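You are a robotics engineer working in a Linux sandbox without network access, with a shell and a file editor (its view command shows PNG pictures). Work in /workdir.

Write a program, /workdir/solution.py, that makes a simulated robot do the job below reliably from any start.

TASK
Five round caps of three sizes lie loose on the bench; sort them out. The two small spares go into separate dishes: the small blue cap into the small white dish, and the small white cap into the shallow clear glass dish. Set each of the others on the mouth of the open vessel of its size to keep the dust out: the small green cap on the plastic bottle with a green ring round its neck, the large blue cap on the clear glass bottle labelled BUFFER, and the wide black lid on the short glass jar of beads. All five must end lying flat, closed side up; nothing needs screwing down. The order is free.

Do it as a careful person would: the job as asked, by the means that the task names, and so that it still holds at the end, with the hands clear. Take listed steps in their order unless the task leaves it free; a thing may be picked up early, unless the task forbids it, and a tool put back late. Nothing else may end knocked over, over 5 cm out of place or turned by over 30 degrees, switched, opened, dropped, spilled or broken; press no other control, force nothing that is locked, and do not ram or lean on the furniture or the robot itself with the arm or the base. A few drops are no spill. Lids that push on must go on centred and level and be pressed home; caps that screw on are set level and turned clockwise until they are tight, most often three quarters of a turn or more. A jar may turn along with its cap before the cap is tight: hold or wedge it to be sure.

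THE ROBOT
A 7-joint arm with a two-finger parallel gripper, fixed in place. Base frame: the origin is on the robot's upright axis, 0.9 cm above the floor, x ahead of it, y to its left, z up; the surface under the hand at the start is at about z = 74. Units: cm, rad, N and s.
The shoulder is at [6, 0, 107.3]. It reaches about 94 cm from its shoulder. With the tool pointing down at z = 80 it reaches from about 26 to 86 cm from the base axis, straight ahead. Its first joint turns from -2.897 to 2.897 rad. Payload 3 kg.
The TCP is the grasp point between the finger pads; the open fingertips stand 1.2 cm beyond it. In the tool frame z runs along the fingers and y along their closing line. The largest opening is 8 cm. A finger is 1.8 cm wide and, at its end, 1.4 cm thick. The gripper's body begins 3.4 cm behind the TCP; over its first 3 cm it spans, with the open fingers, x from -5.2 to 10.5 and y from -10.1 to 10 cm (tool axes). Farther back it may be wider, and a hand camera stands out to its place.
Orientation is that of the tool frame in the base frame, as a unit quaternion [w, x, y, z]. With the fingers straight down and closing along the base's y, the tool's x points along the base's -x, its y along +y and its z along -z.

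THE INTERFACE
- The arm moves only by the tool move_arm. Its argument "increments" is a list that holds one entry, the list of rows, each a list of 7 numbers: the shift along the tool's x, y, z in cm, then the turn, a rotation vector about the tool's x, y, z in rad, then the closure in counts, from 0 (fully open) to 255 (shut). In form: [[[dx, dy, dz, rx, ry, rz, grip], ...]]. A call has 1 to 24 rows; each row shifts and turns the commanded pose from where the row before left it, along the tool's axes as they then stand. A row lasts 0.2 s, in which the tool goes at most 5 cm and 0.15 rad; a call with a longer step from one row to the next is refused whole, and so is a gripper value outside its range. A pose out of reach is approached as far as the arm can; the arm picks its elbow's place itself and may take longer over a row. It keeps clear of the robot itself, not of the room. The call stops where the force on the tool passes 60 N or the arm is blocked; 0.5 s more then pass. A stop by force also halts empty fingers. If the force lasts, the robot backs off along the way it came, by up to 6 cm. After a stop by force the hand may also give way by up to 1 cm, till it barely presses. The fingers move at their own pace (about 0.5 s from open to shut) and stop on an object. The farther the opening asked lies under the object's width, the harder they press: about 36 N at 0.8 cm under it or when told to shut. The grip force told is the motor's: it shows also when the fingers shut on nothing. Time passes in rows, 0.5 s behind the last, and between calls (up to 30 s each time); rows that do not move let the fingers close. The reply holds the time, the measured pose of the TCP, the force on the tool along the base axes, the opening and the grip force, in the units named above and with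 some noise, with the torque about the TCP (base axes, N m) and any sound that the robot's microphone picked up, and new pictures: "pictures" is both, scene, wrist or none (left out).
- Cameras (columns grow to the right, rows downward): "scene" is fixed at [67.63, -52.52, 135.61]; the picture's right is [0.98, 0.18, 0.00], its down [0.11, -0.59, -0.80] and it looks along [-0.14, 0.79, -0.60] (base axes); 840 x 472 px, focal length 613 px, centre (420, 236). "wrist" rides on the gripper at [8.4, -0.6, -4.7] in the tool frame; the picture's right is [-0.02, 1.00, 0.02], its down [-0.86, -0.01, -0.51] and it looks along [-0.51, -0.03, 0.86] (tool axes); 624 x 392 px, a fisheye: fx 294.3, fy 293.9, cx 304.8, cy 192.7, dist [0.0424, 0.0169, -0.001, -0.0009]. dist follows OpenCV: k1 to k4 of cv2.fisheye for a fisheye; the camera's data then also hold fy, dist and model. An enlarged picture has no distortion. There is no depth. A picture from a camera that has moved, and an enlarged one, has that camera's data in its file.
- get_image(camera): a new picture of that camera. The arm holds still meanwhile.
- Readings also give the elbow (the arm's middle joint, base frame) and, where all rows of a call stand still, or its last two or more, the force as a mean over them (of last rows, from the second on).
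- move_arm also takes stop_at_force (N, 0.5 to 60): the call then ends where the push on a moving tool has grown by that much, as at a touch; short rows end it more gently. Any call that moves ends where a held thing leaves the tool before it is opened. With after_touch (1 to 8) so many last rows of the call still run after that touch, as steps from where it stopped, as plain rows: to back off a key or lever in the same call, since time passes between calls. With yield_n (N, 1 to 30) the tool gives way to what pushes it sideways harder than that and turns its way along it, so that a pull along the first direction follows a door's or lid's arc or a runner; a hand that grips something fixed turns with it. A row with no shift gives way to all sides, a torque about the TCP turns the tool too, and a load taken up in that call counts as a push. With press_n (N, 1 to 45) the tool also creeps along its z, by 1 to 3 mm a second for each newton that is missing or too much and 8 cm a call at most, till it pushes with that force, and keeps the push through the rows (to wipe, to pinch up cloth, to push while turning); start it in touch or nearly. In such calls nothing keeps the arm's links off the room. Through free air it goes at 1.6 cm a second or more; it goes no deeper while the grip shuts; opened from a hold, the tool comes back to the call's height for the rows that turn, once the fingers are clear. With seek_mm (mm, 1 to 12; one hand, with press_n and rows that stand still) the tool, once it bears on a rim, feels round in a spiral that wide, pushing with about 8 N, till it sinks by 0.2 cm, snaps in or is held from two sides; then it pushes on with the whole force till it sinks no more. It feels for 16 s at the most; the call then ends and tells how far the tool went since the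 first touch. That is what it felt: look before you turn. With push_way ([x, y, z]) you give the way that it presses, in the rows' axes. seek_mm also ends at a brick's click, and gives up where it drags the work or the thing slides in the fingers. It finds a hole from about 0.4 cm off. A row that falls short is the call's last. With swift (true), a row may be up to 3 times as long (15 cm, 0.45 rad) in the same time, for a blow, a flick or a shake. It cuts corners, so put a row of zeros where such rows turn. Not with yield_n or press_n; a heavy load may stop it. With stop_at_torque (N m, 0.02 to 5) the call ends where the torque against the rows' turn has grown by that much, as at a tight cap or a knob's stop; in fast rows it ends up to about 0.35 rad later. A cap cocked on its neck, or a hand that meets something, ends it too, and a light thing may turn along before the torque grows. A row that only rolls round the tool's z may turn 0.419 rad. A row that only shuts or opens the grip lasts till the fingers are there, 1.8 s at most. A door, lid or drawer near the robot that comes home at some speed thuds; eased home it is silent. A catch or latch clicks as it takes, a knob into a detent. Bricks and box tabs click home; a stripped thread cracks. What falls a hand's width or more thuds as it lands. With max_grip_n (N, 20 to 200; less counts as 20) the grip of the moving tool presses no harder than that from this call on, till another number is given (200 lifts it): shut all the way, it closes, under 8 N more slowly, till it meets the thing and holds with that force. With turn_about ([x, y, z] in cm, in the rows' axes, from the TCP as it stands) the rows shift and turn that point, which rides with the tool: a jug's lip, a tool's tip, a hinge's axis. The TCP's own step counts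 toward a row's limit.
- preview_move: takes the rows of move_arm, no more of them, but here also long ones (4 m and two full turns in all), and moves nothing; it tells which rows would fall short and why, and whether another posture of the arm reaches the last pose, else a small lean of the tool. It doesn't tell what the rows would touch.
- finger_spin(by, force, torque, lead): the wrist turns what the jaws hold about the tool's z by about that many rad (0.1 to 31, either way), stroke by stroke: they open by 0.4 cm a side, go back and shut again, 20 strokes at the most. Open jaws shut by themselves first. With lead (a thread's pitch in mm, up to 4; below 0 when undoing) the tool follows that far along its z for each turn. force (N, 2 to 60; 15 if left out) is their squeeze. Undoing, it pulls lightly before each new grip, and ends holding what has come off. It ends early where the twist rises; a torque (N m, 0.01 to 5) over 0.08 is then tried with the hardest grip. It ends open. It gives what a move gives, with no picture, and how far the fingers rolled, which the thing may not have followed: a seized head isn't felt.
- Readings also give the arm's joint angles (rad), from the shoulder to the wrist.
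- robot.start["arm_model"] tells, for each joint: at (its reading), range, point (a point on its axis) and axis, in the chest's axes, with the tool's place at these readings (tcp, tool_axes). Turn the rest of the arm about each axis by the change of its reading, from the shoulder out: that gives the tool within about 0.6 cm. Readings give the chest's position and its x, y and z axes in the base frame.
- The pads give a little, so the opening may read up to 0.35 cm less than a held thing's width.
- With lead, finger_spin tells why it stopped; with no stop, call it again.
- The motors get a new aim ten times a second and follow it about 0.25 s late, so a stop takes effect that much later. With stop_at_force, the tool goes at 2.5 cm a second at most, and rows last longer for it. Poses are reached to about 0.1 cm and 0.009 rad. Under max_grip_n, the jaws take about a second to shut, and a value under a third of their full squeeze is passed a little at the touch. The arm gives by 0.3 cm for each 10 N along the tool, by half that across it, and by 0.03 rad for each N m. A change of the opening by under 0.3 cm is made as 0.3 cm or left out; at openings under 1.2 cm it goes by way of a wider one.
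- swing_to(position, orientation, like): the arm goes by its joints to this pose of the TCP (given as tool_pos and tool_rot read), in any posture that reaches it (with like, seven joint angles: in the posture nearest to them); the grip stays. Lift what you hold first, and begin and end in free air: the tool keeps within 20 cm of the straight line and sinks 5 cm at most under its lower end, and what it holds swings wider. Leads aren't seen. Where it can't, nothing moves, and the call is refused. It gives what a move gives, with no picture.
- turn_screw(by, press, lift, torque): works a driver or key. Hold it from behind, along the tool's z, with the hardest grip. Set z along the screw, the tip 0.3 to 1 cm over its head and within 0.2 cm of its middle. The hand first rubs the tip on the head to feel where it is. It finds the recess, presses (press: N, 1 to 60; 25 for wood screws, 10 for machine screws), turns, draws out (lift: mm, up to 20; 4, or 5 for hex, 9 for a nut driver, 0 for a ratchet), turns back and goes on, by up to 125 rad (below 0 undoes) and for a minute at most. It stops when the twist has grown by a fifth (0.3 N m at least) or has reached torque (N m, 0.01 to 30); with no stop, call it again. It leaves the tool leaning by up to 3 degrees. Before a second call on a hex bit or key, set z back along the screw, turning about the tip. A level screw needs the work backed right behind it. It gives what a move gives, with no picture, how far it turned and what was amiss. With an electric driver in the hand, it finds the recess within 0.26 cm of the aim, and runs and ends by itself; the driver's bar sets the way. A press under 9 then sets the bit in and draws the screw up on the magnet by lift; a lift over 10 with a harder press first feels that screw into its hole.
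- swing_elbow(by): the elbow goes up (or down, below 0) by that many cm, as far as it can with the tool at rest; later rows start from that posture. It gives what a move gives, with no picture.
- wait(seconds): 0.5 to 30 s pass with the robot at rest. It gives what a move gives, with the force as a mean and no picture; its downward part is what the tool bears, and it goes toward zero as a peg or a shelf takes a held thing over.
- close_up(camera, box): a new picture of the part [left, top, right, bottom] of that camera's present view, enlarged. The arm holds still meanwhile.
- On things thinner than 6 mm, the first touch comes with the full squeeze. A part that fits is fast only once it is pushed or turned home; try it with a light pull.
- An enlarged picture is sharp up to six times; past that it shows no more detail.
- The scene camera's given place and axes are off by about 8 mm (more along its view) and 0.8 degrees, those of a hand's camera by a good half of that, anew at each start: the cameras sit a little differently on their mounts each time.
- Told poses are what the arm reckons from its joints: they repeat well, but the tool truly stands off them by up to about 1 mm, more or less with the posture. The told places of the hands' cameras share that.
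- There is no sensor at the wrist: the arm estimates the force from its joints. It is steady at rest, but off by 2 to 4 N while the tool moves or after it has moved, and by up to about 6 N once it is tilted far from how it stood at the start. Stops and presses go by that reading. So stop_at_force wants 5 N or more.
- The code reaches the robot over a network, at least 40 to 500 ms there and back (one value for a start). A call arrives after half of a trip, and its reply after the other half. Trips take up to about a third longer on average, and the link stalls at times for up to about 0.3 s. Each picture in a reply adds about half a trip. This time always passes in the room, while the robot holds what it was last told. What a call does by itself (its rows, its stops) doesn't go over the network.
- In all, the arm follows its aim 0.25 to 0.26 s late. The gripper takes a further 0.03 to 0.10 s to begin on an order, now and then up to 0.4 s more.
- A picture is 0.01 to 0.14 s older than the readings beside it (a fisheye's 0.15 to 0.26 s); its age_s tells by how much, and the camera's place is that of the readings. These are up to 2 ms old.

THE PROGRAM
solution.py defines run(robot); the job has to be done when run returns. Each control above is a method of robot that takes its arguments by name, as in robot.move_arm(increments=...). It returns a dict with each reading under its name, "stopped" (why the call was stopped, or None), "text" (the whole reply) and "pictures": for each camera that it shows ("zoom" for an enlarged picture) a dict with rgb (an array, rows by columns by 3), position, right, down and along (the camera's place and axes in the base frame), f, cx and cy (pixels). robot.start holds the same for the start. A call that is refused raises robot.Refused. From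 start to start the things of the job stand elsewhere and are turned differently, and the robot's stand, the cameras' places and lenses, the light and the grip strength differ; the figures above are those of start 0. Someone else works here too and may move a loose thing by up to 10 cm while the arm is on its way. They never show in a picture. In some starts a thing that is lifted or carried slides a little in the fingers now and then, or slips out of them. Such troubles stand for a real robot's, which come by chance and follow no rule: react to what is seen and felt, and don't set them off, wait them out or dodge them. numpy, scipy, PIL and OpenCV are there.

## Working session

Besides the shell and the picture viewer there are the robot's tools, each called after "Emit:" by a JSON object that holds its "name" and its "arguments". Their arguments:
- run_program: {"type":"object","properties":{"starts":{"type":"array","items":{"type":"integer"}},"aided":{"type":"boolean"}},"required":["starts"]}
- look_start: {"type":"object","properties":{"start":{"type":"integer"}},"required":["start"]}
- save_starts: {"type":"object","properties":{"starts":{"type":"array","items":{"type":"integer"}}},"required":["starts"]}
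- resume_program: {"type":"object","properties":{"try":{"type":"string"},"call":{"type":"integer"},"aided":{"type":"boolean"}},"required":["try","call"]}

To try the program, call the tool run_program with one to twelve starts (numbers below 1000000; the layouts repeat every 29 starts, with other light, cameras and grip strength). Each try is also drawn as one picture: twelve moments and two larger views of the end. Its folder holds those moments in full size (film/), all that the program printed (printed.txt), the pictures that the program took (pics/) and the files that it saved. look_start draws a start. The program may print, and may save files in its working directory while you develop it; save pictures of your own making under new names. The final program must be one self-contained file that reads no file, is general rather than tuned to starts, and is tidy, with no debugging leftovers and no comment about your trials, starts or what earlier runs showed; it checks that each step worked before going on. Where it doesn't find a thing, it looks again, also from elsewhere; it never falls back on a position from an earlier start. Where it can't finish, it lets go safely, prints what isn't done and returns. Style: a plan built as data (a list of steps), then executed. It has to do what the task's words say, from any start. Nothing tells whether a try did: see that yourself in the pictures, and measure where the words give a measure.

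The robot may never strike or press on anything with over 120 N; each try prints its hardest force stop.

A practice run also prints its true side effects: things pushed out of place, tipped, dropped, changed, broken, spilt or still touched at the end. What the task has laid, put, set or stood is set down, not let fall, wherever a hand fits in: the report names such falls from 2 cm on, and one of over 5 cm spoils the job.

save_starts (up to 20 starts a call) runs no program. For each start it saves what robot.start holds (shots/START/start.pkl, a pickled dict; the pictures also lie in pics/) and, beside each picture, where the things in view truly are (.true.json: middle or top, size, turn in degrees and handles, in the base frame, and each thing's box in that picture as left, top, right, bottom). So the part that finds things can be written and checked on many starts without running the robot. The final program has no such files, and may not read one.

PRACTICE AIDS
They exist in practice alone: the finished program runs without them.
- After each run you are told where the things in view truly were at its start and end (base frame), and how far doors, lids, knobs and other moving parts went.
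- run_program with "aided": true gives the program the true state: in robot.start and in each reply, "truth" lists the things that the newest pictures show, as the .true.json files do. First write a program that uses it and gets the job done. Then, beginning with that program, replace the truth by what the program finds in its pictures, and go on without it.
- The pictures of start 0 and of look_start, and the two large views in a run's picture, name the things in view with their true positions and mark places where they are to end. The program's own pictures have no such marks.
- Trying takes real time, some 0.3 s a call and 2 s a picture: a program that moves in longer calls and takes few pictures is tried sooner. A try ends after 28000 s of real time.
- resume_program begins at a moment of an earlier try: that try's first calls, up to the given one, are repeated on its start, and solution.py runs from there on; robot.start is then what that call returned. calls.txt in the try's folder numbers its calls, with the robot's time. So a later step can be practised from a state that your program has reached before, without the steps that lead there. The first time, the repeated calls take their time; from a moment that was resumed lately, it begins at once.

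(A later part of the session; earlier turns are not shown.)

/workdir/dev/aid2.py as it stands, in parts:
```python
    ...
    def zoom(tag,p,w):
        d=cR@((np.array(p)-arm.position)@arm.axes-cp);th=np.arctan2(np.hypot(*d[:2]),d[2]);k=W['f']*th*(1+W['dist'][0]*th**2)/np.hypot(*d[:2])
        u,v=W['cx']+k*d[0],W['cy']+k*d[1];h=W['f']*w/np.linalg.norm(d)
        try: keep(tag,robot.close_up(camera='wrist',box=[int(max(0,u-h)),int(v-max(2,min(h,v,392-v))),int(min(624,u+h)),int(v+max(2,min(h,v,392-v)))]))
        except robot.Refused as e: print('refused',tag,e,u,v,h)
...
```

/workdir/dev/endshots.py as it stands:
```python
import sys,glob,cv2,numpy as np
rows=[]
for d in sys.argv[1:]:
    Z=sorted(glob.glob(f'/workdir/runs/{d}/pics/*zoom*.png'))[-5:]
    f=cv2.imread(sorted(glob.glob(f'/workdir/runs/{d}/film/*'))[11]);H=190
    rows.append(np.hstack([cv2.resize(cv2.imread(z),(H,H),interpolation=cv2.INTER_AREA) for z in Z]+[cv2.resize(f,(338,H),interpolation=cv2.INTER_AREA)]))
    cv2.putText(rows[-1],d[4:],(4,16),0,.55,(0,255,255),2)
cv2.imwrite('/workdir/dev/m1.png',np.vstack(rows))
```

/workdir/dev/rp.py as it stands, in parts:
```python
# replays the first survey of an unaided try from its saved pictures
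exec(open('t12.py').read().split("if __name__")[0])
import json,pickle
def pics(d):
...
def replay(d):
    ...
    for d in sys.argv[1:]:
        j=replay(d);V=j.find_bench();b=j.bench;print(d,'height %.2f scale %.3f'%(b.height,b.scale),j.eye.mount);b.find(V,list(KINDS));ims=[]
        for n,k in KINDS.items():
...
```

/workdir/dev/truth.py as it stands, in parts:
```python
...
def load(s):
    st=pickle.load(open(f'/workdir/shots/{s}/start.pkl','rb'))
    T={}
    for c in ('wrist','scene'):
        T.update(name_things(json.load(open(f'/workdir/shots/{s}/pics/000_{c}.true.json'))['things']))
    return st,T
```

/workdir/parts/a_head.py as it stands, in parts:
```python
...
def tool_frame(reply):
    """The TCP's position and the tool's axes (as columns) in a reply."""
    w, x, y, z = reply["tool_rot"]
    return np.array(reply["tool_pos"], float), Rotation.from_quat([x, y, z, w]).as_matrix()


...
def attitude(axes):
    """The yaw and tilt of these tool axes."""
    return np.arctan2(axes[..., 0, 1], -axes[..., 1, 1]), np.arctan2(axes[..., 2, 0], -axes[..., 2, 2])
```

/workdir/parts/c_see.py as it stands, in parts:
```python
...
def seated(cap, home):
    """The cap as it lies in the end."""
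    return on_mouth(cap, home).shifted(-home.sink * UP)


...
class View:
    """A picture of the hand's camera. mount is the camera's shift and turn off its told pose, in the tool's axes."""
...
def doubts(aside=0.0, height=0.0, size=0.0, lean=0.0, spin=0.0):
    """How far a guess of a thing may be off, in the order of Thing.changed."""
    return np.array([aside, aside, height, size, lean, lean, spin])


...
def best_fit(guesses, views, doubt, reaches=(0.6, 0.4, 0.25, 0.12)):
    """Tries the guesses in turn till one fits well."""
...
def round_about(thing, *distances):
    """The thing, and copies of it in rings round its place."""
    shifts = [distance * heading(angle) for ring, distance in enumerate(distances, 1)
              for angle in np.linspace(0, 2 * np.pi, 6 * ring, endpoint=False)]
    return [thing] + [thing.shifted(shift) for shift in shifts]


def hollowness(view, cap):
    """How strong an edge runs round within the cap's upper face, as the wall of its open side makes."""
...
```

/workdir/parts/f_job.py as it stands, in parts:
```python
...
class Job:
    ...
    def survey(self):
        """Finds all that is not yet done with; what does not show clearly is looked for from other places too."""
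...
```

Emit:
{"name": "run_program", "arguments": {"starts": [3016,3019,3025,3026,3029,3031]}}

```text
start 3016: the program ran to its end; ended at 539 s after 329 calls; force stops 0; side effects: none; picture: runs/023_start3016/film.png
truly, at the start (base frame, cm): bottle cap middle [67.8, 9.5, 74.7], turned -61.0 degrees; weighing dish middle [81.9, -2.9, 75.1], turned 161.0 degrees; bottle cap middle [35.4, 42.8, 74.7], turned -63.0 degrees; petri dish middle [26.6, 51.3, 74.6], turned -19.0 degrees; bottle cap middle [42.0, 35.1, 74.7], turned -71.0 degrees; sample bottle middle [41.8, 64.8, 81.4], turned -122.0 degrees; cap middle [55.0, 31.1, 75.2], turned -64.0 degrees; lab bottle middle [60.2, 53.4, 80.3], turned -70.0 degrees; jar lid middle [59.7, 16.2, 74.7], turned -96.0 degrees; bead jar middle [73.6, 18.7, 78.3], turned -141.0 degrees
truly, at the end (base frame, cm): bottle cap middle [81.9, -2.8, 75.1], turned -73.0 degrees; weighing dish middle [81.9, -2.9, 75.1], turned 161.0 degrees; bottle cap middle [26.5, 51.3, 75.1], turned -44.0 degrees; petri dish middle [26.6, 51.3, 74.6], turned -19.0 degrees; bottle cap middle [41.8, 64.9, 88.6], turned -53.0 degrees; sample bottle middle [41.8, 64.9, 81.4], turned -122.0 degrees; cap middle [60.2, 53.3, 86.5], turned -97.0 degrees; lab bottle middle [60.2, 53.3, 80.3], turned -70.0 degrees; jar lid middle [73.7, 18.6, 82.6], turned -109.0 degrees; bead jar middle [73.7, 18.6, 78.3], turned -141.0 degrees
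truly, parts that move: stirrer plate heat dial turns from 270 (shut) to 0 (open) degrees: 270 at the start, 270 to 270 on the way, 270 at the end; stirrer plate stir dial turns from 0 (shut) to 180 (open) degrees: 0 at the start, 0 to 0 on the way, 0 at the end; lab balance tare button slides from 0 (shut) to 2 (open) mm: -0 at the start, -0 to -0 on the way, -0 at the end; lab balance side door slides from 0 (shut) to 101 (open) mm: 0 at the start, 0 to 0 on the way, 0 at the end; dial turns from 0 (shut) to 355 (open) degrees: 0 at the start, 0 to 0 on the way, 0 at the end
All five caps are sorted.

start 3019: the program ran to its end; ended at 449 s after 344 calls; force stops 0; side effects: none; picture: runs/023_start3019/film.png
truly, at the start (base frame, cm): bottle cap middle [47.7, 34.9, 75.4], turned -96.0 degrees; weighing dish middle [62.9, 32.5, 75.8], turned 124.0 degrees; bottle cap middle [25.8, 61.4, 75.4], turned -48.0 degrees; petri dish middle [22.5, 72.3, 75.4], turned 170.0 degrees; bottle cap middle [31.8, 55.1, 75.4], turned -11.0 degrees; sample bottle middle [38.9, 71.6, 82.1], turned -3.0 degrees; cap middle [36.6, 46.1, 75.9], turned 4.0 degrees; lab bottle middle [47.5, 58.5, 81.1], turned -144.0 degrees; jar lid middle [49.4, 47.5, 75.4], turned -53.0 degrees; bead jar middle [57.0, 41.6, 79.1], turned 155.0 degrees
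truly, at the end (base frame, cm): bottle cap middle [62.8, 32.5, 75.8], turned -17.0 degrees; weighing dish middle [63.0, 32.5, 75.8], turned 124.0 degrees; bottle cap middle [22.5, 72.3, 75.8], turned 106.0 degrees; petri dish middle [22.5, 72.4, 75.4], turned 170.0 degrees; bottle cap middle [38.9, 71.7, 89.4], turned 10.0 degrees; sample bottle middle [38.9, 71.7, 82.1], turned -3.0 degrees; cap middle [47.4, 58.6, 87.2], turned -41.0 degrees; lab bottle middle [47.4, 58.6, 81.1], turned -144.0 degrees; jar lid middle [57.0, 41.7, 83.3], turned -67.0 degrees; bead jar middle [57.0, 41.7, 79.1], turned 155.0 degrees; conical flask middle [65.8, 54.2, 81.0], turned 13.0 degrees
truly, parts that move: top bench drawer slides from 0 (shut) to 445 (open) mm: 0 at the start, 0 to 0 on the way, 0 at the end; stirrer plate stir dial turns from 0 (shut) to 180 (open) degrees: 0 at the start, 0 to 0 on the way, 0 at the end; stirrer plate heat dial turns from 270 (shut) to 0 (open) degrees: 270 at the start, 270 to 270 on the way, 270 at the end; dial turns from 0 (shut) to 355 (open) degrees: 0 at the start, 0 to 0 on the way, 0 at the end; lab balance tare button slides from 0 (shut) to 2 (open) mm: -0 at the start, -0 to -0 on the way, -0 at the end
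All five caps are sorted.

start 3025: the program ran to its end; ended at 420 s after 315 calls; force stops 0; side effects: none; picture: runs/023_start3025/film.png
truly, at the start (base frame, cm): bottle cap middle [43.3, 38.0, 77.6], turned 17.0 degrees; weighing dish middle [66.0, 30.8, 77.9], turned 123.0 degrees; bottle cap middle [18.8, 68.7, 77.6], turned -88.0 degrees; petri dish middle [15.5, 81.1, 77.5], turned -125.0 degrees; bottle cap middle [26.2, 59.6, 77.6], turned 12.0 degrees; sample bottle middle [28.5, 73.4, 84.4], turned -94.0 degrees; cap middle [35.5, 54.8, 78.1], turned -18.0 degrees; lab bottle middle [35.9, 84.4, 83.4], turned 141.0 degrees; jar lid middle [45.6, 51.9, 77.5], turned 4.0 degrees; bead jar middle [53.3, 46.9, 81.3], turned -42.0 degrees
truly, at the end (base frame, cm): bottle cap middle [66.5, 30.9, 78.0], turned -2.0 degrees; weighing dish middle [66.0, 30.8, 77.9], turned 123.0 degrees; bottle cap middle [15.5, 81.1, 78.0], turned -44.0 degrees; petri dish middle [15.5, 81.1, 77.5], turned -125.0 degrees; bottle cap middle [28.4, 73.3, 92.0], turned 15.0 degrees; sample bottle middle [28.4, 73.3, 84.4], turned -94.0 degrees; cap middle [35.9, 84.3, 89.7], turned 37.0 degrees; lab bottle middle [35.9, 84.3, 83.4], turned 141.0 degrees; jar lid middle [53.3, 47.0, 85.7], turned -23.0 degrees; bead jar middle [53.3, 47.0, 81.3], turned -42.0 degrees; conical flask middle [66.5, 52.4, 84.1], turned -26.0 degrees
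truly, parts that move: top bench drawer slides from 0 (shut) to 460 (open) mm: 0 at the start, 0 to 0 on the way, 0 at the end; stirrer plate stir dial turns from 0 (shut) to 180 (open) degrees: 0 at the start, 0 to 0 on the way, 0 at the end; stirrer plate heat dial turns from 270 (shut) to 0 (open) degrees: 270 at the start, 270 to 270 on the way, 270 at the end; left glassware cupboard door turns from 0 (shut) to 108 (open) degrees: 0 at the start, 0 to 0 on the way, 0 at the end; lab balance tare button slides from 0 (shut) to 2 (open) mm: -0 at the start, -0 to -0 on the way, -0 at the end
All five caps are sorted.

start 3026: the program ran to its end; ended at 435 s after 317 calls; force stops 0; side effects: none; picture: runs/023_start3026/film.png
truly, at the start (base frame, cm): bottle cap middle [59.8, 46.2, 86.4], turned 44.0 degrees; weighing dish middle [69.8, 41.0, 86.8], turned 32.0 degrees; bottle cap middle [15.5, 42.7, 86.4], turned -41.0 degrees; petri dish middle [24.4, 52.1, 86.3], turned -157.0 degrees; bottle cap middle [22.4, 37.9, 86.4], turned -33.0 degrees; sample bottle middle [5.0, 78.6, 94.0], turned 165.0 degrees; cap middle [32.5, 45.3, 87.0], turned 19.0 degrees; lab bottle middle [8.6, 65.7, 92.8], turned -55.0 degrees; jar lid middle [39.7, 41.0, 86.4], turned -54.0 degrees; bead jar middle [44.3, 53.3, 90.5], turned -24.0 degrees; lab beaker middle [41.5, 73.9, 90.7], turned 9.0 degrees; conical flask middle [52.0, 72.3, 93.1], turned 28.0 degrees
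truly, at the end (base frame, cm): bottle cap middle [69.8, 40.9, 86.9], turned 32.0 degrees; weighing dish middle [69.8, 41.0, 86.8], turned 32.0 degrees; bottle cap middle [24.4, 52.1, 86.9], turned 66.0 degrees; petri dish middle [24.4, 52.1, 86.3], turned -157.0 degrees; bottle cap middle [5.0, 78.5, 102.3], turned 6.0 degrees; sample bottle middle [5.0, 78.5, 94.0], turned 165.0 degrees; cap middle [8.5, 65.6, 99.8], turned 4.0 degrees; lab bottle middle [8.5, 65.6, 92.8], turned -55.0 degrees; jar lid middle [44.3, 53.4, 95.4], turned -45.0 degrees; bead jar middle [44.3, 53.4, 90.5], turned -24.0 degrees
truly, parts that move: stirrer plate stir dial turns from 0 (shut) to 180 (open) degrees: 0 at the start, 0 to 0 on the way, 0 at the end; stirrer plate heat dial turns from 270 (shut) to 0 (open) degrees: 270 at the start, 270 to 270 on the way, 270 at the end; lab balance tare button slides from 0 (shut) to 2 (open) mm: -0 at the start, -0 to -0 on the way, -0 at the end; lab balance side door slides from 0 (shut) to 115 (open) mm: 0 at the start, 0 to 0 on the way, 0 at the end
All five caps are sorted.

start 3029: the program ran to its end; ended at 462 s after 315 calls; force stops 0; side effects: none; picture: runs/023_start3029/film.png
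truly, at the start (base frame, cm): bottle cap middle [43.5, 30.8, 76.4], turned -6.0 degrees; weighing dish middle [63.6, 12.2, 76.8], turned 165.0 degrees; bottle cap middle [23.4, 50.9, 76.4], turned -98.0 degrees; petri dish middle [10.1, 75.0, 76.3], turned 156.0 degrees; bottle cap middle [26.4, 43.7, 76.4], turned -55.0 degrees; sample bottle middle [38.5, 58.1, 83.2], turned -159.0 degrees; cap middle [37.5, 48.5, 76.9], turned -11.0 degrees; lab bottle middle [41.9, 74.8, 82.2], turned -178.0 degrees; jar lid middle [46.1, 40.9, 76.4], turned -56.0 degrees; bead jar middle [33.4, 34.3, 80.1], turned -134.0 degrees; lab beaker middle [52.9, 55.5, 79.9], turned -9.0 degrees; lab beaker middle [52.0, 66.2, 79.9], turned 56.0 degrees; conical flask middle [62.7, 46.3, 82.7], turned -24.0 degrees
truly, at the end (base frame, cm): bottle cap middle [63.3, 12.5, 76.8], turned -38.0 degrees; weighing dish middle [63.6, 12.2, 76.8], turned 165.0 degrees; bottle cap middle [10.1, 75.0, 76.8], turned -83.0 degrees; petri dish middle [10.1, 75.1, 76.3], turned 156.0 degrees; bottle cap middle [38.3, 58.0, 90.6], turned -57.0 degrees; sample bottle middle [38.3, 58.0, 83.2], turned -159.0 degrees; cap middle [41.9, 74.8, 88.4], turned 19.0 degrees; lab bottle middle [41.9, 74.8, 82.2], turned -178.0 degrees; jar lid middle [33.5, 34.3, 84.5], turned -51.0 degrees; bead jar middle [33.5, 34.3, 80.1], turned -134.0 degrees
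truly, parts that move: top bench drawer slides from 0 (shut) to 454 (open) mm: 0 at the start, 0 to 0 on the way, 0 at the end; stirrer plate heat dial turns from 270 (shut) to 0 (open) degrees: 270 at the start, 270 to 270 on the way, 270 at the end; stirrer plate stir dial turns from 0 (shut) to 180 (open) degrees: 0 at the start, 0 to 0 on the way, 0 at the end; lab balance tare button slides from 0 (shut) to 2 (open) mm: -0 at the start, -0 to -0 on the way, -0 at the end; left glassware cupboard door turns from 0 (shut) to 108 (open) degrees: 0 at the start, 0 to 0 on the way, 0 at the end; dial turns from 0 (shut) to 355 (open) degrees: 0 at the start, 0 to 0 on the way, 0 at the end; right glassware cupboard door turns from 0 (shut) to 108 (open) degrees: 0 at the start, 0 to 0 on the way, 0 at the end; second bench drawer slides from 0 (shut) to 454 (open) mm: 0 at the start, 0 to 0 on the way, 0 at the end
All five caps are sorted.

start 3031: the program ran to its end; ended at 1168 s after 897 calls; force stops 0; side effects: none; picture: runs/023_start3031/film.png
truly, at the start (base frame, cm): bottle cap middle [45.2, 35.6, 83.1], turned -97.0 degrees; weighing dish middle [65.1, 40.5, 83.5], turned -41.0 degrees; bottle cap middle [23.9, 62.7, 83.1], turned 6.0 degrees; petri dish middle [3.2, 87.6, 83.0], turned -26.0 degrees; bottle cap middle [28.4, 54.7, 83.1], turned -77.0 degrees; sample bottle middle [37.1, 86.7, 90.4], turned -64.0 degrees; cap middle [27.9, 45.7, 83.6], turned -79.0 degrees; lab bottle middle [40.0, 54.8, 89.3], turned 138.0 degrees; jar lid middle [38.8, 40.6, 83.1], turned -42.0 degrees; bead jar middle [55.6, 29.2, 87.1], turned -91.0 degrees
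truly, at the end (base frame, cm): bottle cap middle [65.0, 40.5, 83.5], turned -4.0 degrees; weighing dish middle [65.1, 40.5, 83.5], turned -41.0 degrees; bottle cap middle [3.3, 87.7, 83.5], turned 141.0 degrees; petri dish middle [3.2, 87.6, 83.0], turned -26.0 degrees; bottle cap middle [37.0, 86.5, 98.4], turned 4.0 degrees; sample bottle middle [37.0, 86.5, 90.4], turned -64.0 degrees; cap middle [40.1, 54.8, 96.0], turned -86.0 degrees; lab bottle middle [40.1, 54.8, 89.3], turned 138.0 degrees; jar lid middle [55.7, 29.3, 91.8], turned -63.0 degrees; bead jar middle [55.7, 29.3, 87.1], turned -91.0 degrees; lab beaker middle [57.6, 59.5, 87.0], turned -24.0 degrees; conical flask middle [67.6, 55.3, 90.0], turned -78.0 degrees
truly, parts that move: top bench drawer slides from 0 (shut) to 490 (open) mm: 0 at the start, 0 to 0 on the way, 0 at the end; stirrer plate stir dial turns from 0 (shut) to 180 (open) degrees: 0 at the start, 0 to 0 on the way, 0 at the end; stirrer plate heat dial turns from 270 (shut) to 0 (open) degrees: 270 at the start, 270 to 270 on the way, 270 at the end; lab balance tare button slides from 0 (shut) to 2 (open) mm: -0 at the start, -0 to -0 on the way, -0 at the end
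Step 'put small white cap' failed: stopped in row 7: the held thing left the tool; the commanded pose is now the measured one
Step 'confirm small green cap' failed: the small green cap is not seen to lie flat and closed side up at the plastic bottle
Step 'put small white cap' failed: stopped in row 19: the held thing left the tool; the commanded pose is now the measured one
All five caps are sorted.
```

```bash
cd /workdir; python3 - <<'E'
import glob,cv2,numpy as np
Z=sorted(glob.glob('runs/023_start3031/pics/*zoom.png'),key=lambda f:int(f.split('/')[-1].split('_')[0]))
ims=[]
for z in Z:
    im=cv2.resize(cv2.imread(z),(128,128),interpolation=cv2.INTER_AREA);cv2.putText(im,z.split('/')[-1].split('_')[0],(3,14),0,.5,(0,255,255),1);ims.append(im)
while len(ims)%11:ims.append(ims[0]*0)
cv2.imwrite('dev/m2.png',np.vstack([np.hstack(ims[i:i+11]) for i in range(0,len(ims),11)]))
E
sed -i "s|Z=sorted(glob.glob(f'/workdir/runs/{d}/pics/\*zoom\*.png'))|Z=sorted(glob.glob(f'/workdir/runs/{d}/pics/*zoom*.png'),key=lambda f:int(f.split('/')[-1].split('_')[0]))|" dev/endshots.py
```

```text
(no output)
```

View /workdir/dev/m2.png

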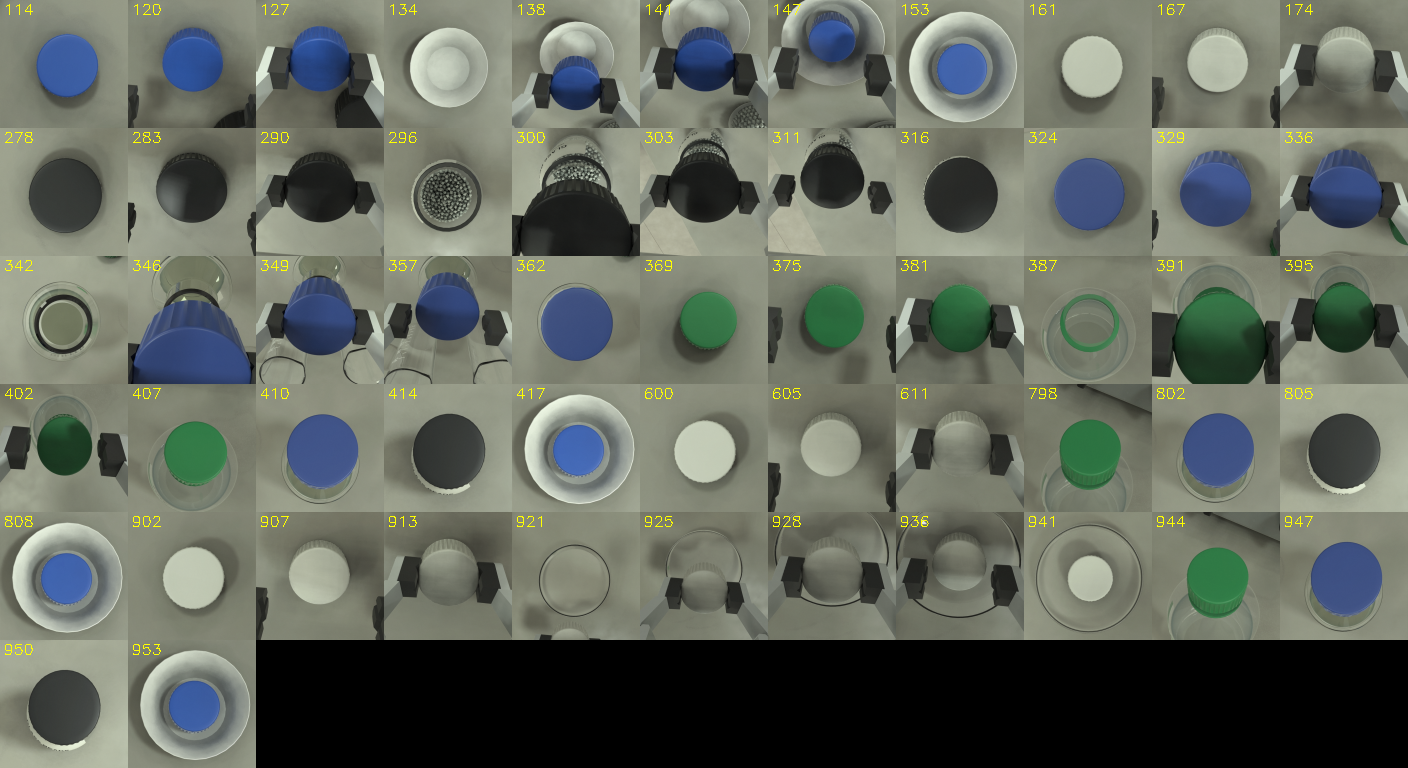

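Emit:
{"name": "save_starts", "arguments": {"starts": [3031]}}

```text
shots/3031: start.pkl, pics/000_scene.true.json, pics/000_wrist.true.json
```

```bash
cd /workdir/dev; cat > t15.py <<'E'
exec(open('rp.py').read().split("\nif __name__")[0])
d='023_start3031';j=replay(d);j.survey();st=pickle.load(open('/workdir/shots/3031/start.pkl','rb'))
def zoom(n,Rrel=None):
    f=f'/workdir/runs/{d}/pics/{n}_zoom.json';P=json.load(open(f));P['rgb']=cv2.imread(f[:-4]+'png')[...,::-1];return P
ax=lambda P:np.array([P['right'],P['down'],P['along']],float).T
W=st['pictures']['wrist'];R0=tool_frame(st)[1]
f=[x for x in glob.glob(f'/workdir/runs/{d}/pics/38?_wrist.json')][0];R=Rotation.from_matrix(ax(json.load(open(f)))@ax(W).T@R0).as_matrix()
print('tilt',np.degrees(attitude(R)[1]))
v1,v2=(View(zoom(n),R,j.eye.mount) for n in(387,407))
home,s=best_fit([j.bench.things['plastic bottle']],[v1],doubts(.5,.15,.03));print(home.centre,s)
cap=seated(replace(j.bench.things['small green cap'],scale=home.scale),home)
seen,s=best_fit(round_about(cap,.8,1.7),[v2],doubts(aside=.6,height=.3,lean=.08));print(seen.centre,seen.centre-cap.centre,s,np.degrees(seen.lean),hollowness(v2,seen))
E
python3 t15.py
```

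```text
tilt 45.23633001931352
[37.14 86.72 96.94] 1.0
[37.07 86.4  98.38] [-0.06 -0.32 -0.05] 0.8194444444444444 0.4232089464472789 0.29338658
```

Emit:
{"name": "run_program", "arguments": {"starts": [4003,4014,4016,4018,4019,4020,4021,4022]}}

```text
start 4003: the program ran to its end; ended at 626 s after 400 calls; force stops 0; side effects: none; picture: runs/025_start4003/film.png
truly, at the start (base frame, cm): bottle cap middle [62.8, 32.2, 74.0], turned -46.0 degrees; weighing dish middle [70.1, 13.3, 74.4], turned 175.0 degrees; bottle cap middle [37.2, 60.1, 74.0], turned -27.0 degrees; petri dish middle [49.9, 76.2, 73.9], turned 144.0 degrees; bottle cap middle [48.2, 51.3, 74.0], turned -40.0 degrees; sample bottle middle [27.6, 64.5, 80.6], turned -26.0 degrees; cap middle [46.8, 39.2, 74.5], turned -85.0 degrees; lab bottle middle [62.6, 69.7, 79.5], turned -171.0 degrees; jar lid middle [58.0, 40.5, 74.0], turned -56.0 degrees; bead jar middle [79.7, 22.1, 77.6], turned -166.0 degrees
truly, at the end (base frame, cm): bottle cap middle [70.1, 13.3, 74.4], turned -59.0 degrees; weighing dish middle [70.1, 13.3, 74.4], turned 175.0 degrees; bottle cap middle [50.1, 75.0, 74.4], turned -151.0 degrees; petri dish middle [49.9, 76.2, 73.9], turned 144.0 degrees; bottle cap middle [27.7, 64.4, 87.7], turned -19.0 degrees; sample bottle middle [27.7, 64.4, 80.6], turned -26.0 degrees; cap middle [62.8, 69.5, 85.6], turned -41.0 degrees; lab bottle middle [62.8, 69.5, 79.5], turned -172.0 degrees; jar lid middle [79.8, 22.1, 81.8], turned -70.0 degrees; bead jar middle [79.8, 22.1, 77.6], turned -166.0 degrees; conical flask middle [79.2, 36.2, 79.9], turned -35.0 degrees
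truly, parts that move: top bench drawer slides from 0 (shut) to 439 (open) mm: 0 at the start, 0 to 0 on the way, 0 at the end; stirrer plate heat dial turns from 270 (shut) to 0 (open) degrees: 270 at the start, 270 to 270 on the way, 270 at the end; stirrer plate stir dial turns from 0 (shut) to 180 (open) degrees: 0 at the start, 0 to 0 on the way, 0 at the end; dial turns from 0 (shut) to 355 (open) degrees: 0 at the start, 0 to 0 on the way, 0 at the end; left glassware cupboard door turns from 0 (shut) to 108 (open) degrees: 0 at the start, 0 to 0 on the way, 0 at the end; second bench drawer slides from 0 (shut) to 439 (open) mm: 0 at the start, 0 to 0 on the way, 0 at the end; lab balance tare button slides from 0 (shut) to 2 (open) mm: -0 at the start, -0 to -0 on the way, -0 at the end
All five caps are sorted.

start 4014: the program ran to its end; ended at 461 s after 320 calls; force stops 0; side effects: none; picture: runs/025_start4014/film.png
truly, at the start (base frame, cm): bottle cap middle [43.6, 28.0, 83.2], turned 8.0 degrees; weighing dish middle [68.9, 12.3, 83.6], turned -133.0 degrees; bottle cap middle [14.8, 49.0, 83.2], turned -21.0 degrees; petri dish middle [10.4, 81.6, 83.1], turned -21.0 degrees; bottle cap middle [25.0, 43.5, 83.2], turned -66.0 degrees; sample bottle middle [3.0, 63.2, 90.6], turned -102.0 degrees; cap middle [23.8, 34.9, 83.8], turned -31.0 degrees; lab bottle middle [13.5, 57.5, 89.5], turned -38.0 degrees; jar lid middle [34.4, 36.7, 83.2], turned -34.0 degrees; bead jar middle [26.3, 51.7, 87.2], turned 22.0 degrees
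truly, at the end (base frame, cm): bottle cap middle [68.8, 12.4, 83.7], turned -19.0 degrees; weighing dish middle [68.9, 12.3, 83.6], turned -133.0 degrees; bottle cap middle [10.6, 81.6, 83.7], turned 80.0 degrees; petri dish middle [10.4, 81.7, 83.1], turned -21.0 degrees; bottle cap middle [3.1, 63.2, 98.6], turned -13.0 degrees; sample bottle middle [3.1, 63.2, 90.6], turned -103.0 degrees; cap middle [13.6, 57.4, 96.2], turned -78.0 degrees; lab bottle middle [13.6, 57.4, 89.5], turned -38.0 degrees; jar lid middle [26.3, 51.7, 92.0], turned -20.0 degrees; bead jar middle [26.3, 51.7, 87.2], turned 22.0 degrees; conical flask middle [80.1, 27.3, 90.3], turned -59.0 degrees; conical flask middle [58.5, 41.8, 90.3], turned 22.0 degrees; conical flask middle [73.1, 36.8, 90.3], turned -24.0 degrees; stirring rod middle [82.7, 13.9, 82.8], turned -36.0 degrees
truly, parts that move: stirrer plate heat dial turns from 270 (shut) to 0 (open) degrees: 270 at the start, 270 to 270 on the way, 270 at the end; stirrer plate stir dial turns from 0 (shut) to 180 (open) degrees: 0 at the start, 0 to 0 on the way, 0 at the end; top bench drawer slides from 0 (shut) to 493 (open) mm: 0 at the start, 0 to 0 on the way, 0 at the end; lab balance tare button slides from 0 (shut) to 2 (open) mm: -0 at the start, -0 to -0 on the way, -0 at the end; burette stopcock turns from 0 (shut) to 90 (open) degrees: 0 at the start, 0 to 0 on the way, 0 at the end; left glassware cupboard door turns from 0 (shut) to 108 (open) degrees: 0 at the start, 0 to 0 on the way, 0 at the end; dial turns from 0 (shut) to 355 (open) degrees: 0 at the start, 0 to 0 on the way, 0 at the end; second bench drawer slides from 0 (shut) to 493 (open) mm: 0 at the start, 0 to 0 on the way, 0 at the end
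All five caps are sorted.

start 4016: the program ran to its end; ended at 452 s after 318 calls; force stops 0; side effects: none; picture: runs/025_start4016/film.png
truly, at the start (base frame, cm): bottle cap middle [61.2, 31.1, 84.5], turned -56.0 degrees; weighing dish middle [75.4, 40.5, 84.9], turned 65.0 degrees; bottle cap middle [19.8, 38.7, 84.5], turned 55.0 degrees; petri dish middle [0.0, 69.2, 84.4], turned -148.0 degrees; bottle cap middle [27.3, 42.2, 84.5], turned -55.0 degrees; sample bottle middle [21.5, 72.4, 91.9], turned -95.0 degrees; cap middle [37.4, 31.7, 85.0], turned -37.0 degrees; lab bottle middle [36.3, 47.0, 90.7], turned -37.0 degrees; jar lid middle [49.5, 38.9, 84.5], turned -17.0 degrees; bead jar middle [63.4, 38.7, 88.5], turned 151.0 degrees
truly, at the end (base frame, cm): bottle cap middle [75.3, 40.5, 84.9], turned 157.0 degrees; weighing dish middle [75.4, 40.5, 84.9], turned 65.0 degrees; bottle cap middle [0.1, 69.1, 84.9], turned 123.0 degrees; petri dish middle [0.0, 69.2, 84.4], turned -148.0 degrees; bottle cap middle [21.4, 72.4, 99.9], turned -39.0 degrees; sample bottle middle [21.4, 72.4, 91.9], turned -95.0 degrees; cap middle [36.4, 47.1, 97.5], turned -25.0 degrees; lab bottle middle [36.4, 47.1, 90.7], turned -36.0 degrees; jar lid middle [63.4, 38.7, 93.2], turned -26.0 degrees; bead jar middle [63.4, 38.7, 88.5], turned 151.0 degrees
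truly, parts that move: stirrer plate stir dial turns from 0 (shut) to 180 (open) degrees: 0 at the start, 0 to 0 on the way, 0 at the end; stirrer plate heat dial turns from 270 (shut) to 0 (open) degrees: 270 at the start, 270 to 270 on the way, 270 at the end; lab balance side door slides from 0 (shut) to 112 (open) mm: 0 at the start, 0 to 0 on the way, 0 at the end; lab balance tare button slides from 0 (shut) to 2 (open) mm: -0 at the start, -0 to -0 on the way, -0 at the end
All five caps are sorted.

start 4018: the program ran to its end; ended at 422 s after 315 calls; force stops 0; side effects: none; picture: runs/025_start4018/film.png
truly, at the start (base frame, cm): bottle cap middle [60.4, -4.3, 74.8], turned -59.0 degrees; weighing dish middle [61.5, -30.1, 75.1], turned -137.0 degrees; bottle cap middle [63.1, 27.3, 74.8], turned -115.0 degrees; petri dish middle [52.1, 47.0, 74.7], turned 99.0 degrees; bottle cap middle [56.3, 24.0, 74.8], turned -112.0 degrees; sample bottle middle [83.1, 45.1, 81.4], turned -78.0 degrees; cap middle [63.8, 14.6, 75.3], turned -64.0 degrees; lab bottle middle [73.0, 32.4, 80.4], turned 162.0 degrees; jar lid middle [66.2, 6.3, 74.7], turned -109.0 degrees; bead jar middle [75.0, 5.6, 78.4], turned -170.0 degrees
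truly, at the end (base frame, cm): bottle cap middle [61.5, -30.0, 75.2], turned -85.0 degrees; weighing dish middle [61.5, -30.1, 75.1], turned -137.0 degrees; bottle cap middle [51.8, 46.9, 75.2], turned -87.0 degrees; petri dish middle [52.1, 47.0, 74.7], turned 99.0 degrees; bottle cap middle [83.0, 45.1, 88.6], turned -88.0 degrees; sample bottle middle [83.0, 45.1, 81.4], turned -78.0 degrees; cap middle [73.0, 32.3, 86.4], turned -52.0 degrees; lab bottle middle [73.0, 32.3, 80.4], turned 162.0 degrees; jar lid middle [75.1, 5.5, 82.6], turned -49.0 degrees; bead jar middle [75.1, 5.5, 78.4], turned -168.0 degrees
truly, parts that move: top bench drawer slides from 0 (shut) to 441 (open) mm: 0 at the start, 0 to 0 on the way, 0 at the end; stirrer plate heat dial turns from 270 (shut) to 0 (open) degrees: 270 at the start, 270 to 270 on the way, 270 at the end; stirrer plate stir dial turns from 0 (shut) to 180 (open) degrees: 0 at the start, 0 to 0 on the way, 0 at the end; lab balance tare button slides from 0 (shut) to 2 (open) mm: -0 at the start, -0 to -0 on the way, -0 at the end; lab balance side door slides from 0 (shut) to 100 (open) mm: 0 at the start, 0 to 0 on the way, 0 at the end
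All five caps are sorted.

start 4019: the program ran to its end; ended at 585 s after 404 calls; force stops 0; side effects: none; picture: runs/025_start4019/film.png
truly, at the start (base frame, cm): bottle cap middle [48.0, 29.0, 86.3], turned -46.0 degrees; weighing dish middle [67.1, 12.8, 86.7], turned 128.0 degrees; bottle cap middle [24.3, 62.7, 86.3], turned 14.0 degrees; petri dish middle [1.0, 88.5, 86.2], turned 177.0 degrees; bottle cap middle [31.6, 55.9, 86.3], turned -18.0 degrees; sample bottle middle [9.5, 57.8, 94.0], turned 50.0 degrees; cap middle [31.2, 44.3, 86.9], turned -2.0 degrees; lab bottle middle [55.6, 39.6, 92.8], turned 93.0 degrees; jar lid middle [40.7, 35.3, 86.3], turned 2.0 degrees; bead jar middle [58.4, 23.5, 90.5], turned 41.0 degrees
truly, at the end (base frame, cm): bottle cap middle [67.0, 12.7, 86.8], turned -76.0 degrees; weighing dish middle [67.1, 12.7, 86.7], turned 128.0 degrees; bottle cap middle [1.0, 88.5, 86.8], turned -74.0 degrees; petri dish middle [1.1, 88.5, 86.2], turned 177.0 degrees; bottle cap middle [9.5, 57.7, 102.3], turned 4.0 degrees; sample bottle middle [9.5, 57.7, 94.0], turned 50.0 degrees; cap middle [55.7, 39.7, 99.8], turned -23.0 degrees; lab bottle middle [55.7, 39.7, 92.8], turned 93.0 degrees; jar lid middle [58.4, 23.4, 95.4], turned -23.0 degrees; bead jar middle [58.4, 23.4, 90.5], turned 41.0 degrees
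truly, parts that move: top bench drawer slides from 0 (shut) to 511 (open) mm: 0 at the start, 0 to 0 on the way, 0 at the end; stirrer plate stir dial turns from 0 (shut) to 180 (open) degrees: 0 at the start, 0 to 0 on the way, 0 at the end; stirrer plate heat dial turns from 270 (shut) to 0 (open) degrees: 270 at the start, 270 to 270 on the way, 270 at the end; lab balance tare button slides from 0 (shut) to 2 (open) mm: -0 at the start, -0 to -0 on the way, -0 at the end
All five caps are sorted.

start 4020: the program ran to its end; ended at 463 s after 316 calls; force stops 0; side effects: none; picture: runs/025_start4020/film.png
truly, at the start (base frame, cm): bottle cap middle [57.8, 22.6, 85.2], turned -36.0 degrees; weighing dish middle [72.3, 14.5, 85.6], turned -38.0 degrees; bottle cap middle [27.3, 48.8, 85.2], turned 13.0 degrees; petri dish middle [13.9, 61.7, 85.1], turned 40.0 degrees; bottle cap middle [36.3, 47.6, 85.2], turned -86.0 degrees; sample bottle middle [37.1, 71.3, 92.6], turned 141.0 degrees; cap middle [37.3, 37.3, 85.7], turned -28.0 degrees; lab bottle middle [47.7, 46.4, 91.5], turned 155.0 degrees; jar lid middle [45.5, 35.5, 85.1], turned -35.0 degrees; bead jar middle [56.9, 37.0, 89.2], turned -5.0 degrees
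truly, at the end (base frame, cm): bottle cap middle [72.3, 14.4, 85.6], turned -47.0 degrees; weighing dish middle [72.3, 14.5, 85.6], turned -38.0 degrees; bottle cap middle [13.9, 61.7, 85.6], turned 28.0 degrees; petri dish middle [13.9, 61.7, 85.1], turned 40.0 degrees; bottle cap middle [37.1, 71.4, 100.7], turned -77.0 degrees; sample bottle middle [37.1, 71.4, 92.6], turned 141.0 degrees; cap middle [47.7, 46.4, 98.3], turned -31.0 degrees; lab bottle middle [47.7, 46.4, 91.5], turned 155.0 degrees; jar lid middle [57.0, 37.0, 94.0], turned -86.0 degrees; bead jar middle [57.0, 37.0, 89.2], turned -5.0 degrees
truly, parts that move: top bench drawer slides from 0 (shut) to 499 (open) mm: 0 at the start, 0 to 0 on the way, 0 at the end; stirrer plate heat dial turns from 270 (shut) to 0 (open) degrees: 270 at the start, 270 to 270 on the way, 270 at the end; stirrer plate stir dial turns from 0 (shut) to 180 (open) degrees: 0 at the start, 0 to 0 on the way, 0 at the end; dial turns from 0 (shut) to 355 (open) degrees: 0 at the start, 0 to 0 on the way, 0 at the end; second bench drawer slides from 0 (shut) to 499 (open) mm: 0 at the start, 0 to 0 on the way, 0 at the end; left glassware cupboard door turns from 0 (shut) to 108 (open) degrees: 0 at the start, 0 to 0 on the way, 0 at the end
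All five caps are sorted.

start 4021: the program ran to its end; ended at 413 s after 316 calls; force stops 0; side effects: none; picture: runs/025_start4021/film.png
truly, at the start (base frame, cm): bottle cap middle [55.4, 25.5, 84.9], turned -52.0 degrees; weighing dish middle [73.5, 6.0, 85.3], turned 127.0 degrees; bottle cap middle [25.3, 63.3, 84.9], turned -70.0 degrees; petri dish middle [25.1, 81.5, 84.8], turned -57.0 degrees; bottle cap middle [34.6, 55.9, 84.9], turned -27.0 degrees; sample bottle middle [14.6, 64.7, 92.4], turned -72.0 degrees; cap middle [31.3, 44.8, 85.5], turned -22.0 degrees; lab bottle middle [45.0, 74.8, 91.2], turned 166.0 degrees; jar lid middle [44.6, 42.0, 84.9], turned 8.0 degrees; bead jar middle [51.6, 51.0, 89.0], turned -33.0 degrees
truly, at the end (base frame, cm): bottle cap middle [73.3, 6.0, 85.4], turned -73.0 degrees; weighing dish middle [73.5, 6.0, 85.3], turned 127.0 degrees; bottle cap middle [24.9, 81.4, 85.4], turned -65.0 degrees; petri dish middle [25.1, 81.5, 84.8], turned -57.0 degrees; bottle cap middle [14.7, 64.6, 100.5], turned -9.0 degrees; sample bottle middle [14.7, 64.6, 92.4], turned -72.0 degrees; cap middle [45.0, 74.9, 98.1], turned -120.0 degrees; lab bottle middle [45.0, 74.9, 91.2], turned 166.0 degrees; jar lid middle [51.6, 51.0, 93.8], turned 20.0 degrees; bead jar middle [51.6, 51.0, 89.0], turned -33.0 degrees
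truly, parts that move: stirrer plate stir dial turns from 0 (shut) to 180 (open) degrees: 0 at the start, 0 to 0 on the way, 0 at the end; stirrer plate heat dial turns from 270 (shut) to 0 (open) degrees: 270 at the start, 270 to 270 on the way, 270 at the end; dial turns from 0 (shut) to 355 (open) degrees: 0 at the start, 0 to 0 on the way, 0 at the end; lab balance tare button slides from 0 (shut) to 2 (open) mm: -0 at the start, -0 to -0 on the way, -0 at the end
All five caps are sorted.

start 4022: the program ran to its end; ended at 490 s after 316 calls; force stops 0; side effects: none; picture: runs/025_start4022/film.png
truly, at the start (base frame, cm): bottle cap middle [52.8, 35.6, 75.6], turned -45.0 degrees; weighing dish middle [75.7, 17.8, 75.9], turned 42.0 degrees; bottle cap middle [21.8, 56.7, 75.6], turned -102.0 degrees; petri dish middle [16.5, 74.6, 75.5], turned -84.0 degrees; bottle cap middle [32.8, 48.9, 75.6], turned -94.0 degrees; sample bottle middle [37.5, 78.8, 82.2], turned -103.0 degrees; cap middle [44.4, 44.7, 76.0], turned -66.0 degrees; lab bottle middle [38.3, 58.4, 81.1], turned 127.0 degrees; jar lid middle [38.9, 39.6, 75.5], turned -45.0 degrees; bead jar middle [60.7, 37.7, 79.1], turned -36.0 degrees
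truly, at the end (base frame, cm): bottle cap middle [75.6, 17.8, 76.0], turned -6.0 degrees; weighing dish middle [75.7, 17.8, 75.9], turned 42.0 degrees; bottle cap middle [16.6, 74.6, 76.0], turned -96.0 degrees; petri dish middle [16.5, 74.7, 75.5], turned -84.0 degrees; bottle cap middle [37.3, 78.7, 89.3], turned -81.0 degrees; sample bottle middle [37.3, 78.7, 82.2], turned -103.0 degrees; cap middle [38.3, 58.4, 87.2], turned -54.0 degrees; lab bottle middle [38.3, 58.4, 81.1], turned 127.0 degrees; jar lid middle [60.7, 37.7, 83.4], turned -60.0 degrees; bead jar middle [60.7, 37.7, 79.2], turned -36.0 degrees; conical flask middle [69.2, 43.1, 82.1], turned -31.0 degrees
truly, parts that move: top bench drawer slides from 0 (shut) to 440 (open) mm: 0 at the start, 0 to 0 on the way, 0 at the end; stirrer plate stir dial turns from 0 (shut) to 180 (open) degrees: 0 at the start, 0 to 0 on the way, 0 at the end; stirrer plate heat dial turns from 270 (shut) to 0 (open) degrees: 270 at the start, 270 to 270 on the way, 270 at the end; dial turns from 0 (shut) to 355 (open) degrees: 0 at the start, 0 to 0 on the way, 0 at the end; second bench drawer slides from 0 (shut) to 440 (open) mm: 0 at the start, 0 to 0 on the way, 0 at the end; third bench drawer slides from 0 (shut) to 440 (open) mm: 0 at the start, 0 to 0 on the way, 0 at the end; lab balance tare button slides from 0 (shut) to 2 (open) mm: -0 at the start, -0 to -0 on the way, -0 at the end; left glassware cupboard door turns from 0 (shut) to 108 (open) degrees: 0 at the start, 0 to 0 on the way, 0 at the end
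All five caps are sorted.
```

```bash
cd /workdir; python3 - <<'E'
import glob,cv2,numpy as np
cols=[]
for d in sorted(glob.glob('runs/02[35]_*')):
    Z=sorted(glob.glob(d+'/pics/*zoom.png'),key=lambda f:int(f.split('/')[-1].split('_')[0]))[-5:]
    r=np.hstack([cv2.resize(cv2.imread(z),(130,130),interpolation=cv2.INTER_AREA) for z in Z]);cv2.putText(r,d[-4:],(3,14),0,.5,(0,255,255),2);cols.append(r)
cv2.imwrite('dev/m2.png',np.hstack([np.vstack(cols[:7]),np.zeros((910,10,3),np.uint8),np.vstack(cols[7:])]))
E
md5sum solution.py runs/025_start4022/solution.py
```

```text
b05dcbeb0227aef87aeec3d88d61fd9e  solution.py
b05dcbeb0227aef87aeec3d88d61fd9e  runs/025_start4022/solution.py
```

View /workdir/dev/m2.png

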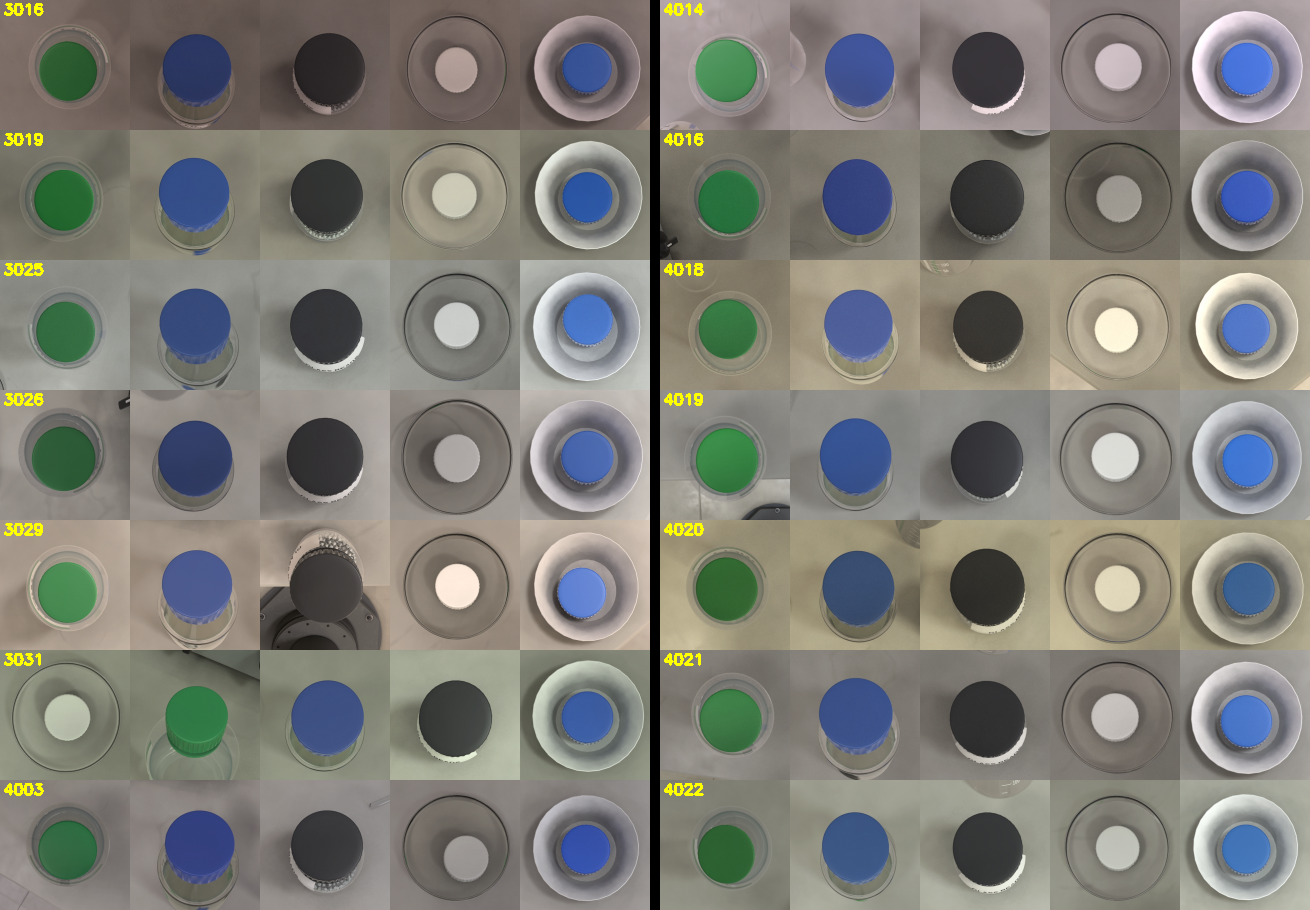

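Emit:
{"name": "save_starts", "arguments": {"starts": [4003,4019]}}

```text
shots/4003: start.pkl, pics/000_scene.true.json, pics/000_wrist.true.json
shots/4019: start.pkl, pics/000_scene.true.json, pics/000_wrist.true.json
```

```bash
cd /workdir/dev; sed -i 's/b.find(V,list(KINDS));ims/b.find(V,list(KINDS),least_score=SURE);ims/' rp.py; (python3 rp.py 025_start4003 > /tmp/a.txt 2>&1 & python3 rp.py 025_start4019 > /tmp/b.txt 2>&1; wait; cat /tmp/a.txt /tmp/b.txt)
```

```text
025_start4003 height 73.27 scale 0.972 [ 0.49 -0.08 -0.48  0.   -0.    0.  ]
missing buffer bottle
  0.33 [62.65 69.66 85.72] sup 0.97 foot -0.11 s 1.012
  0.19 [90.01 33.22 86.03] sup 0.78 foot -0.01 s 1.029
  0.18 [79.14 36.13 86.01] sup 0.81 foot -0.02 s 1.028
  0.16 [94.32 23.59 86.06] sup 0.75 foot 0.01 s 1.031
  0.12 [89.   70.24 86.05] sup 0.31 foot -0.24 s 1.049
025_start4019 height 85.53 scale 1.130 [-0.11 -0.26  0.12 -0.    0.    0.  ]
missing bead jar
  0.28 [58.46 23.43 93.77] sup 0.96 foot -0.07 s 1.014
  0.12 [ 9.79 57.61 94.2 ] sup 0.86 foot -1.49 s 1.240
```

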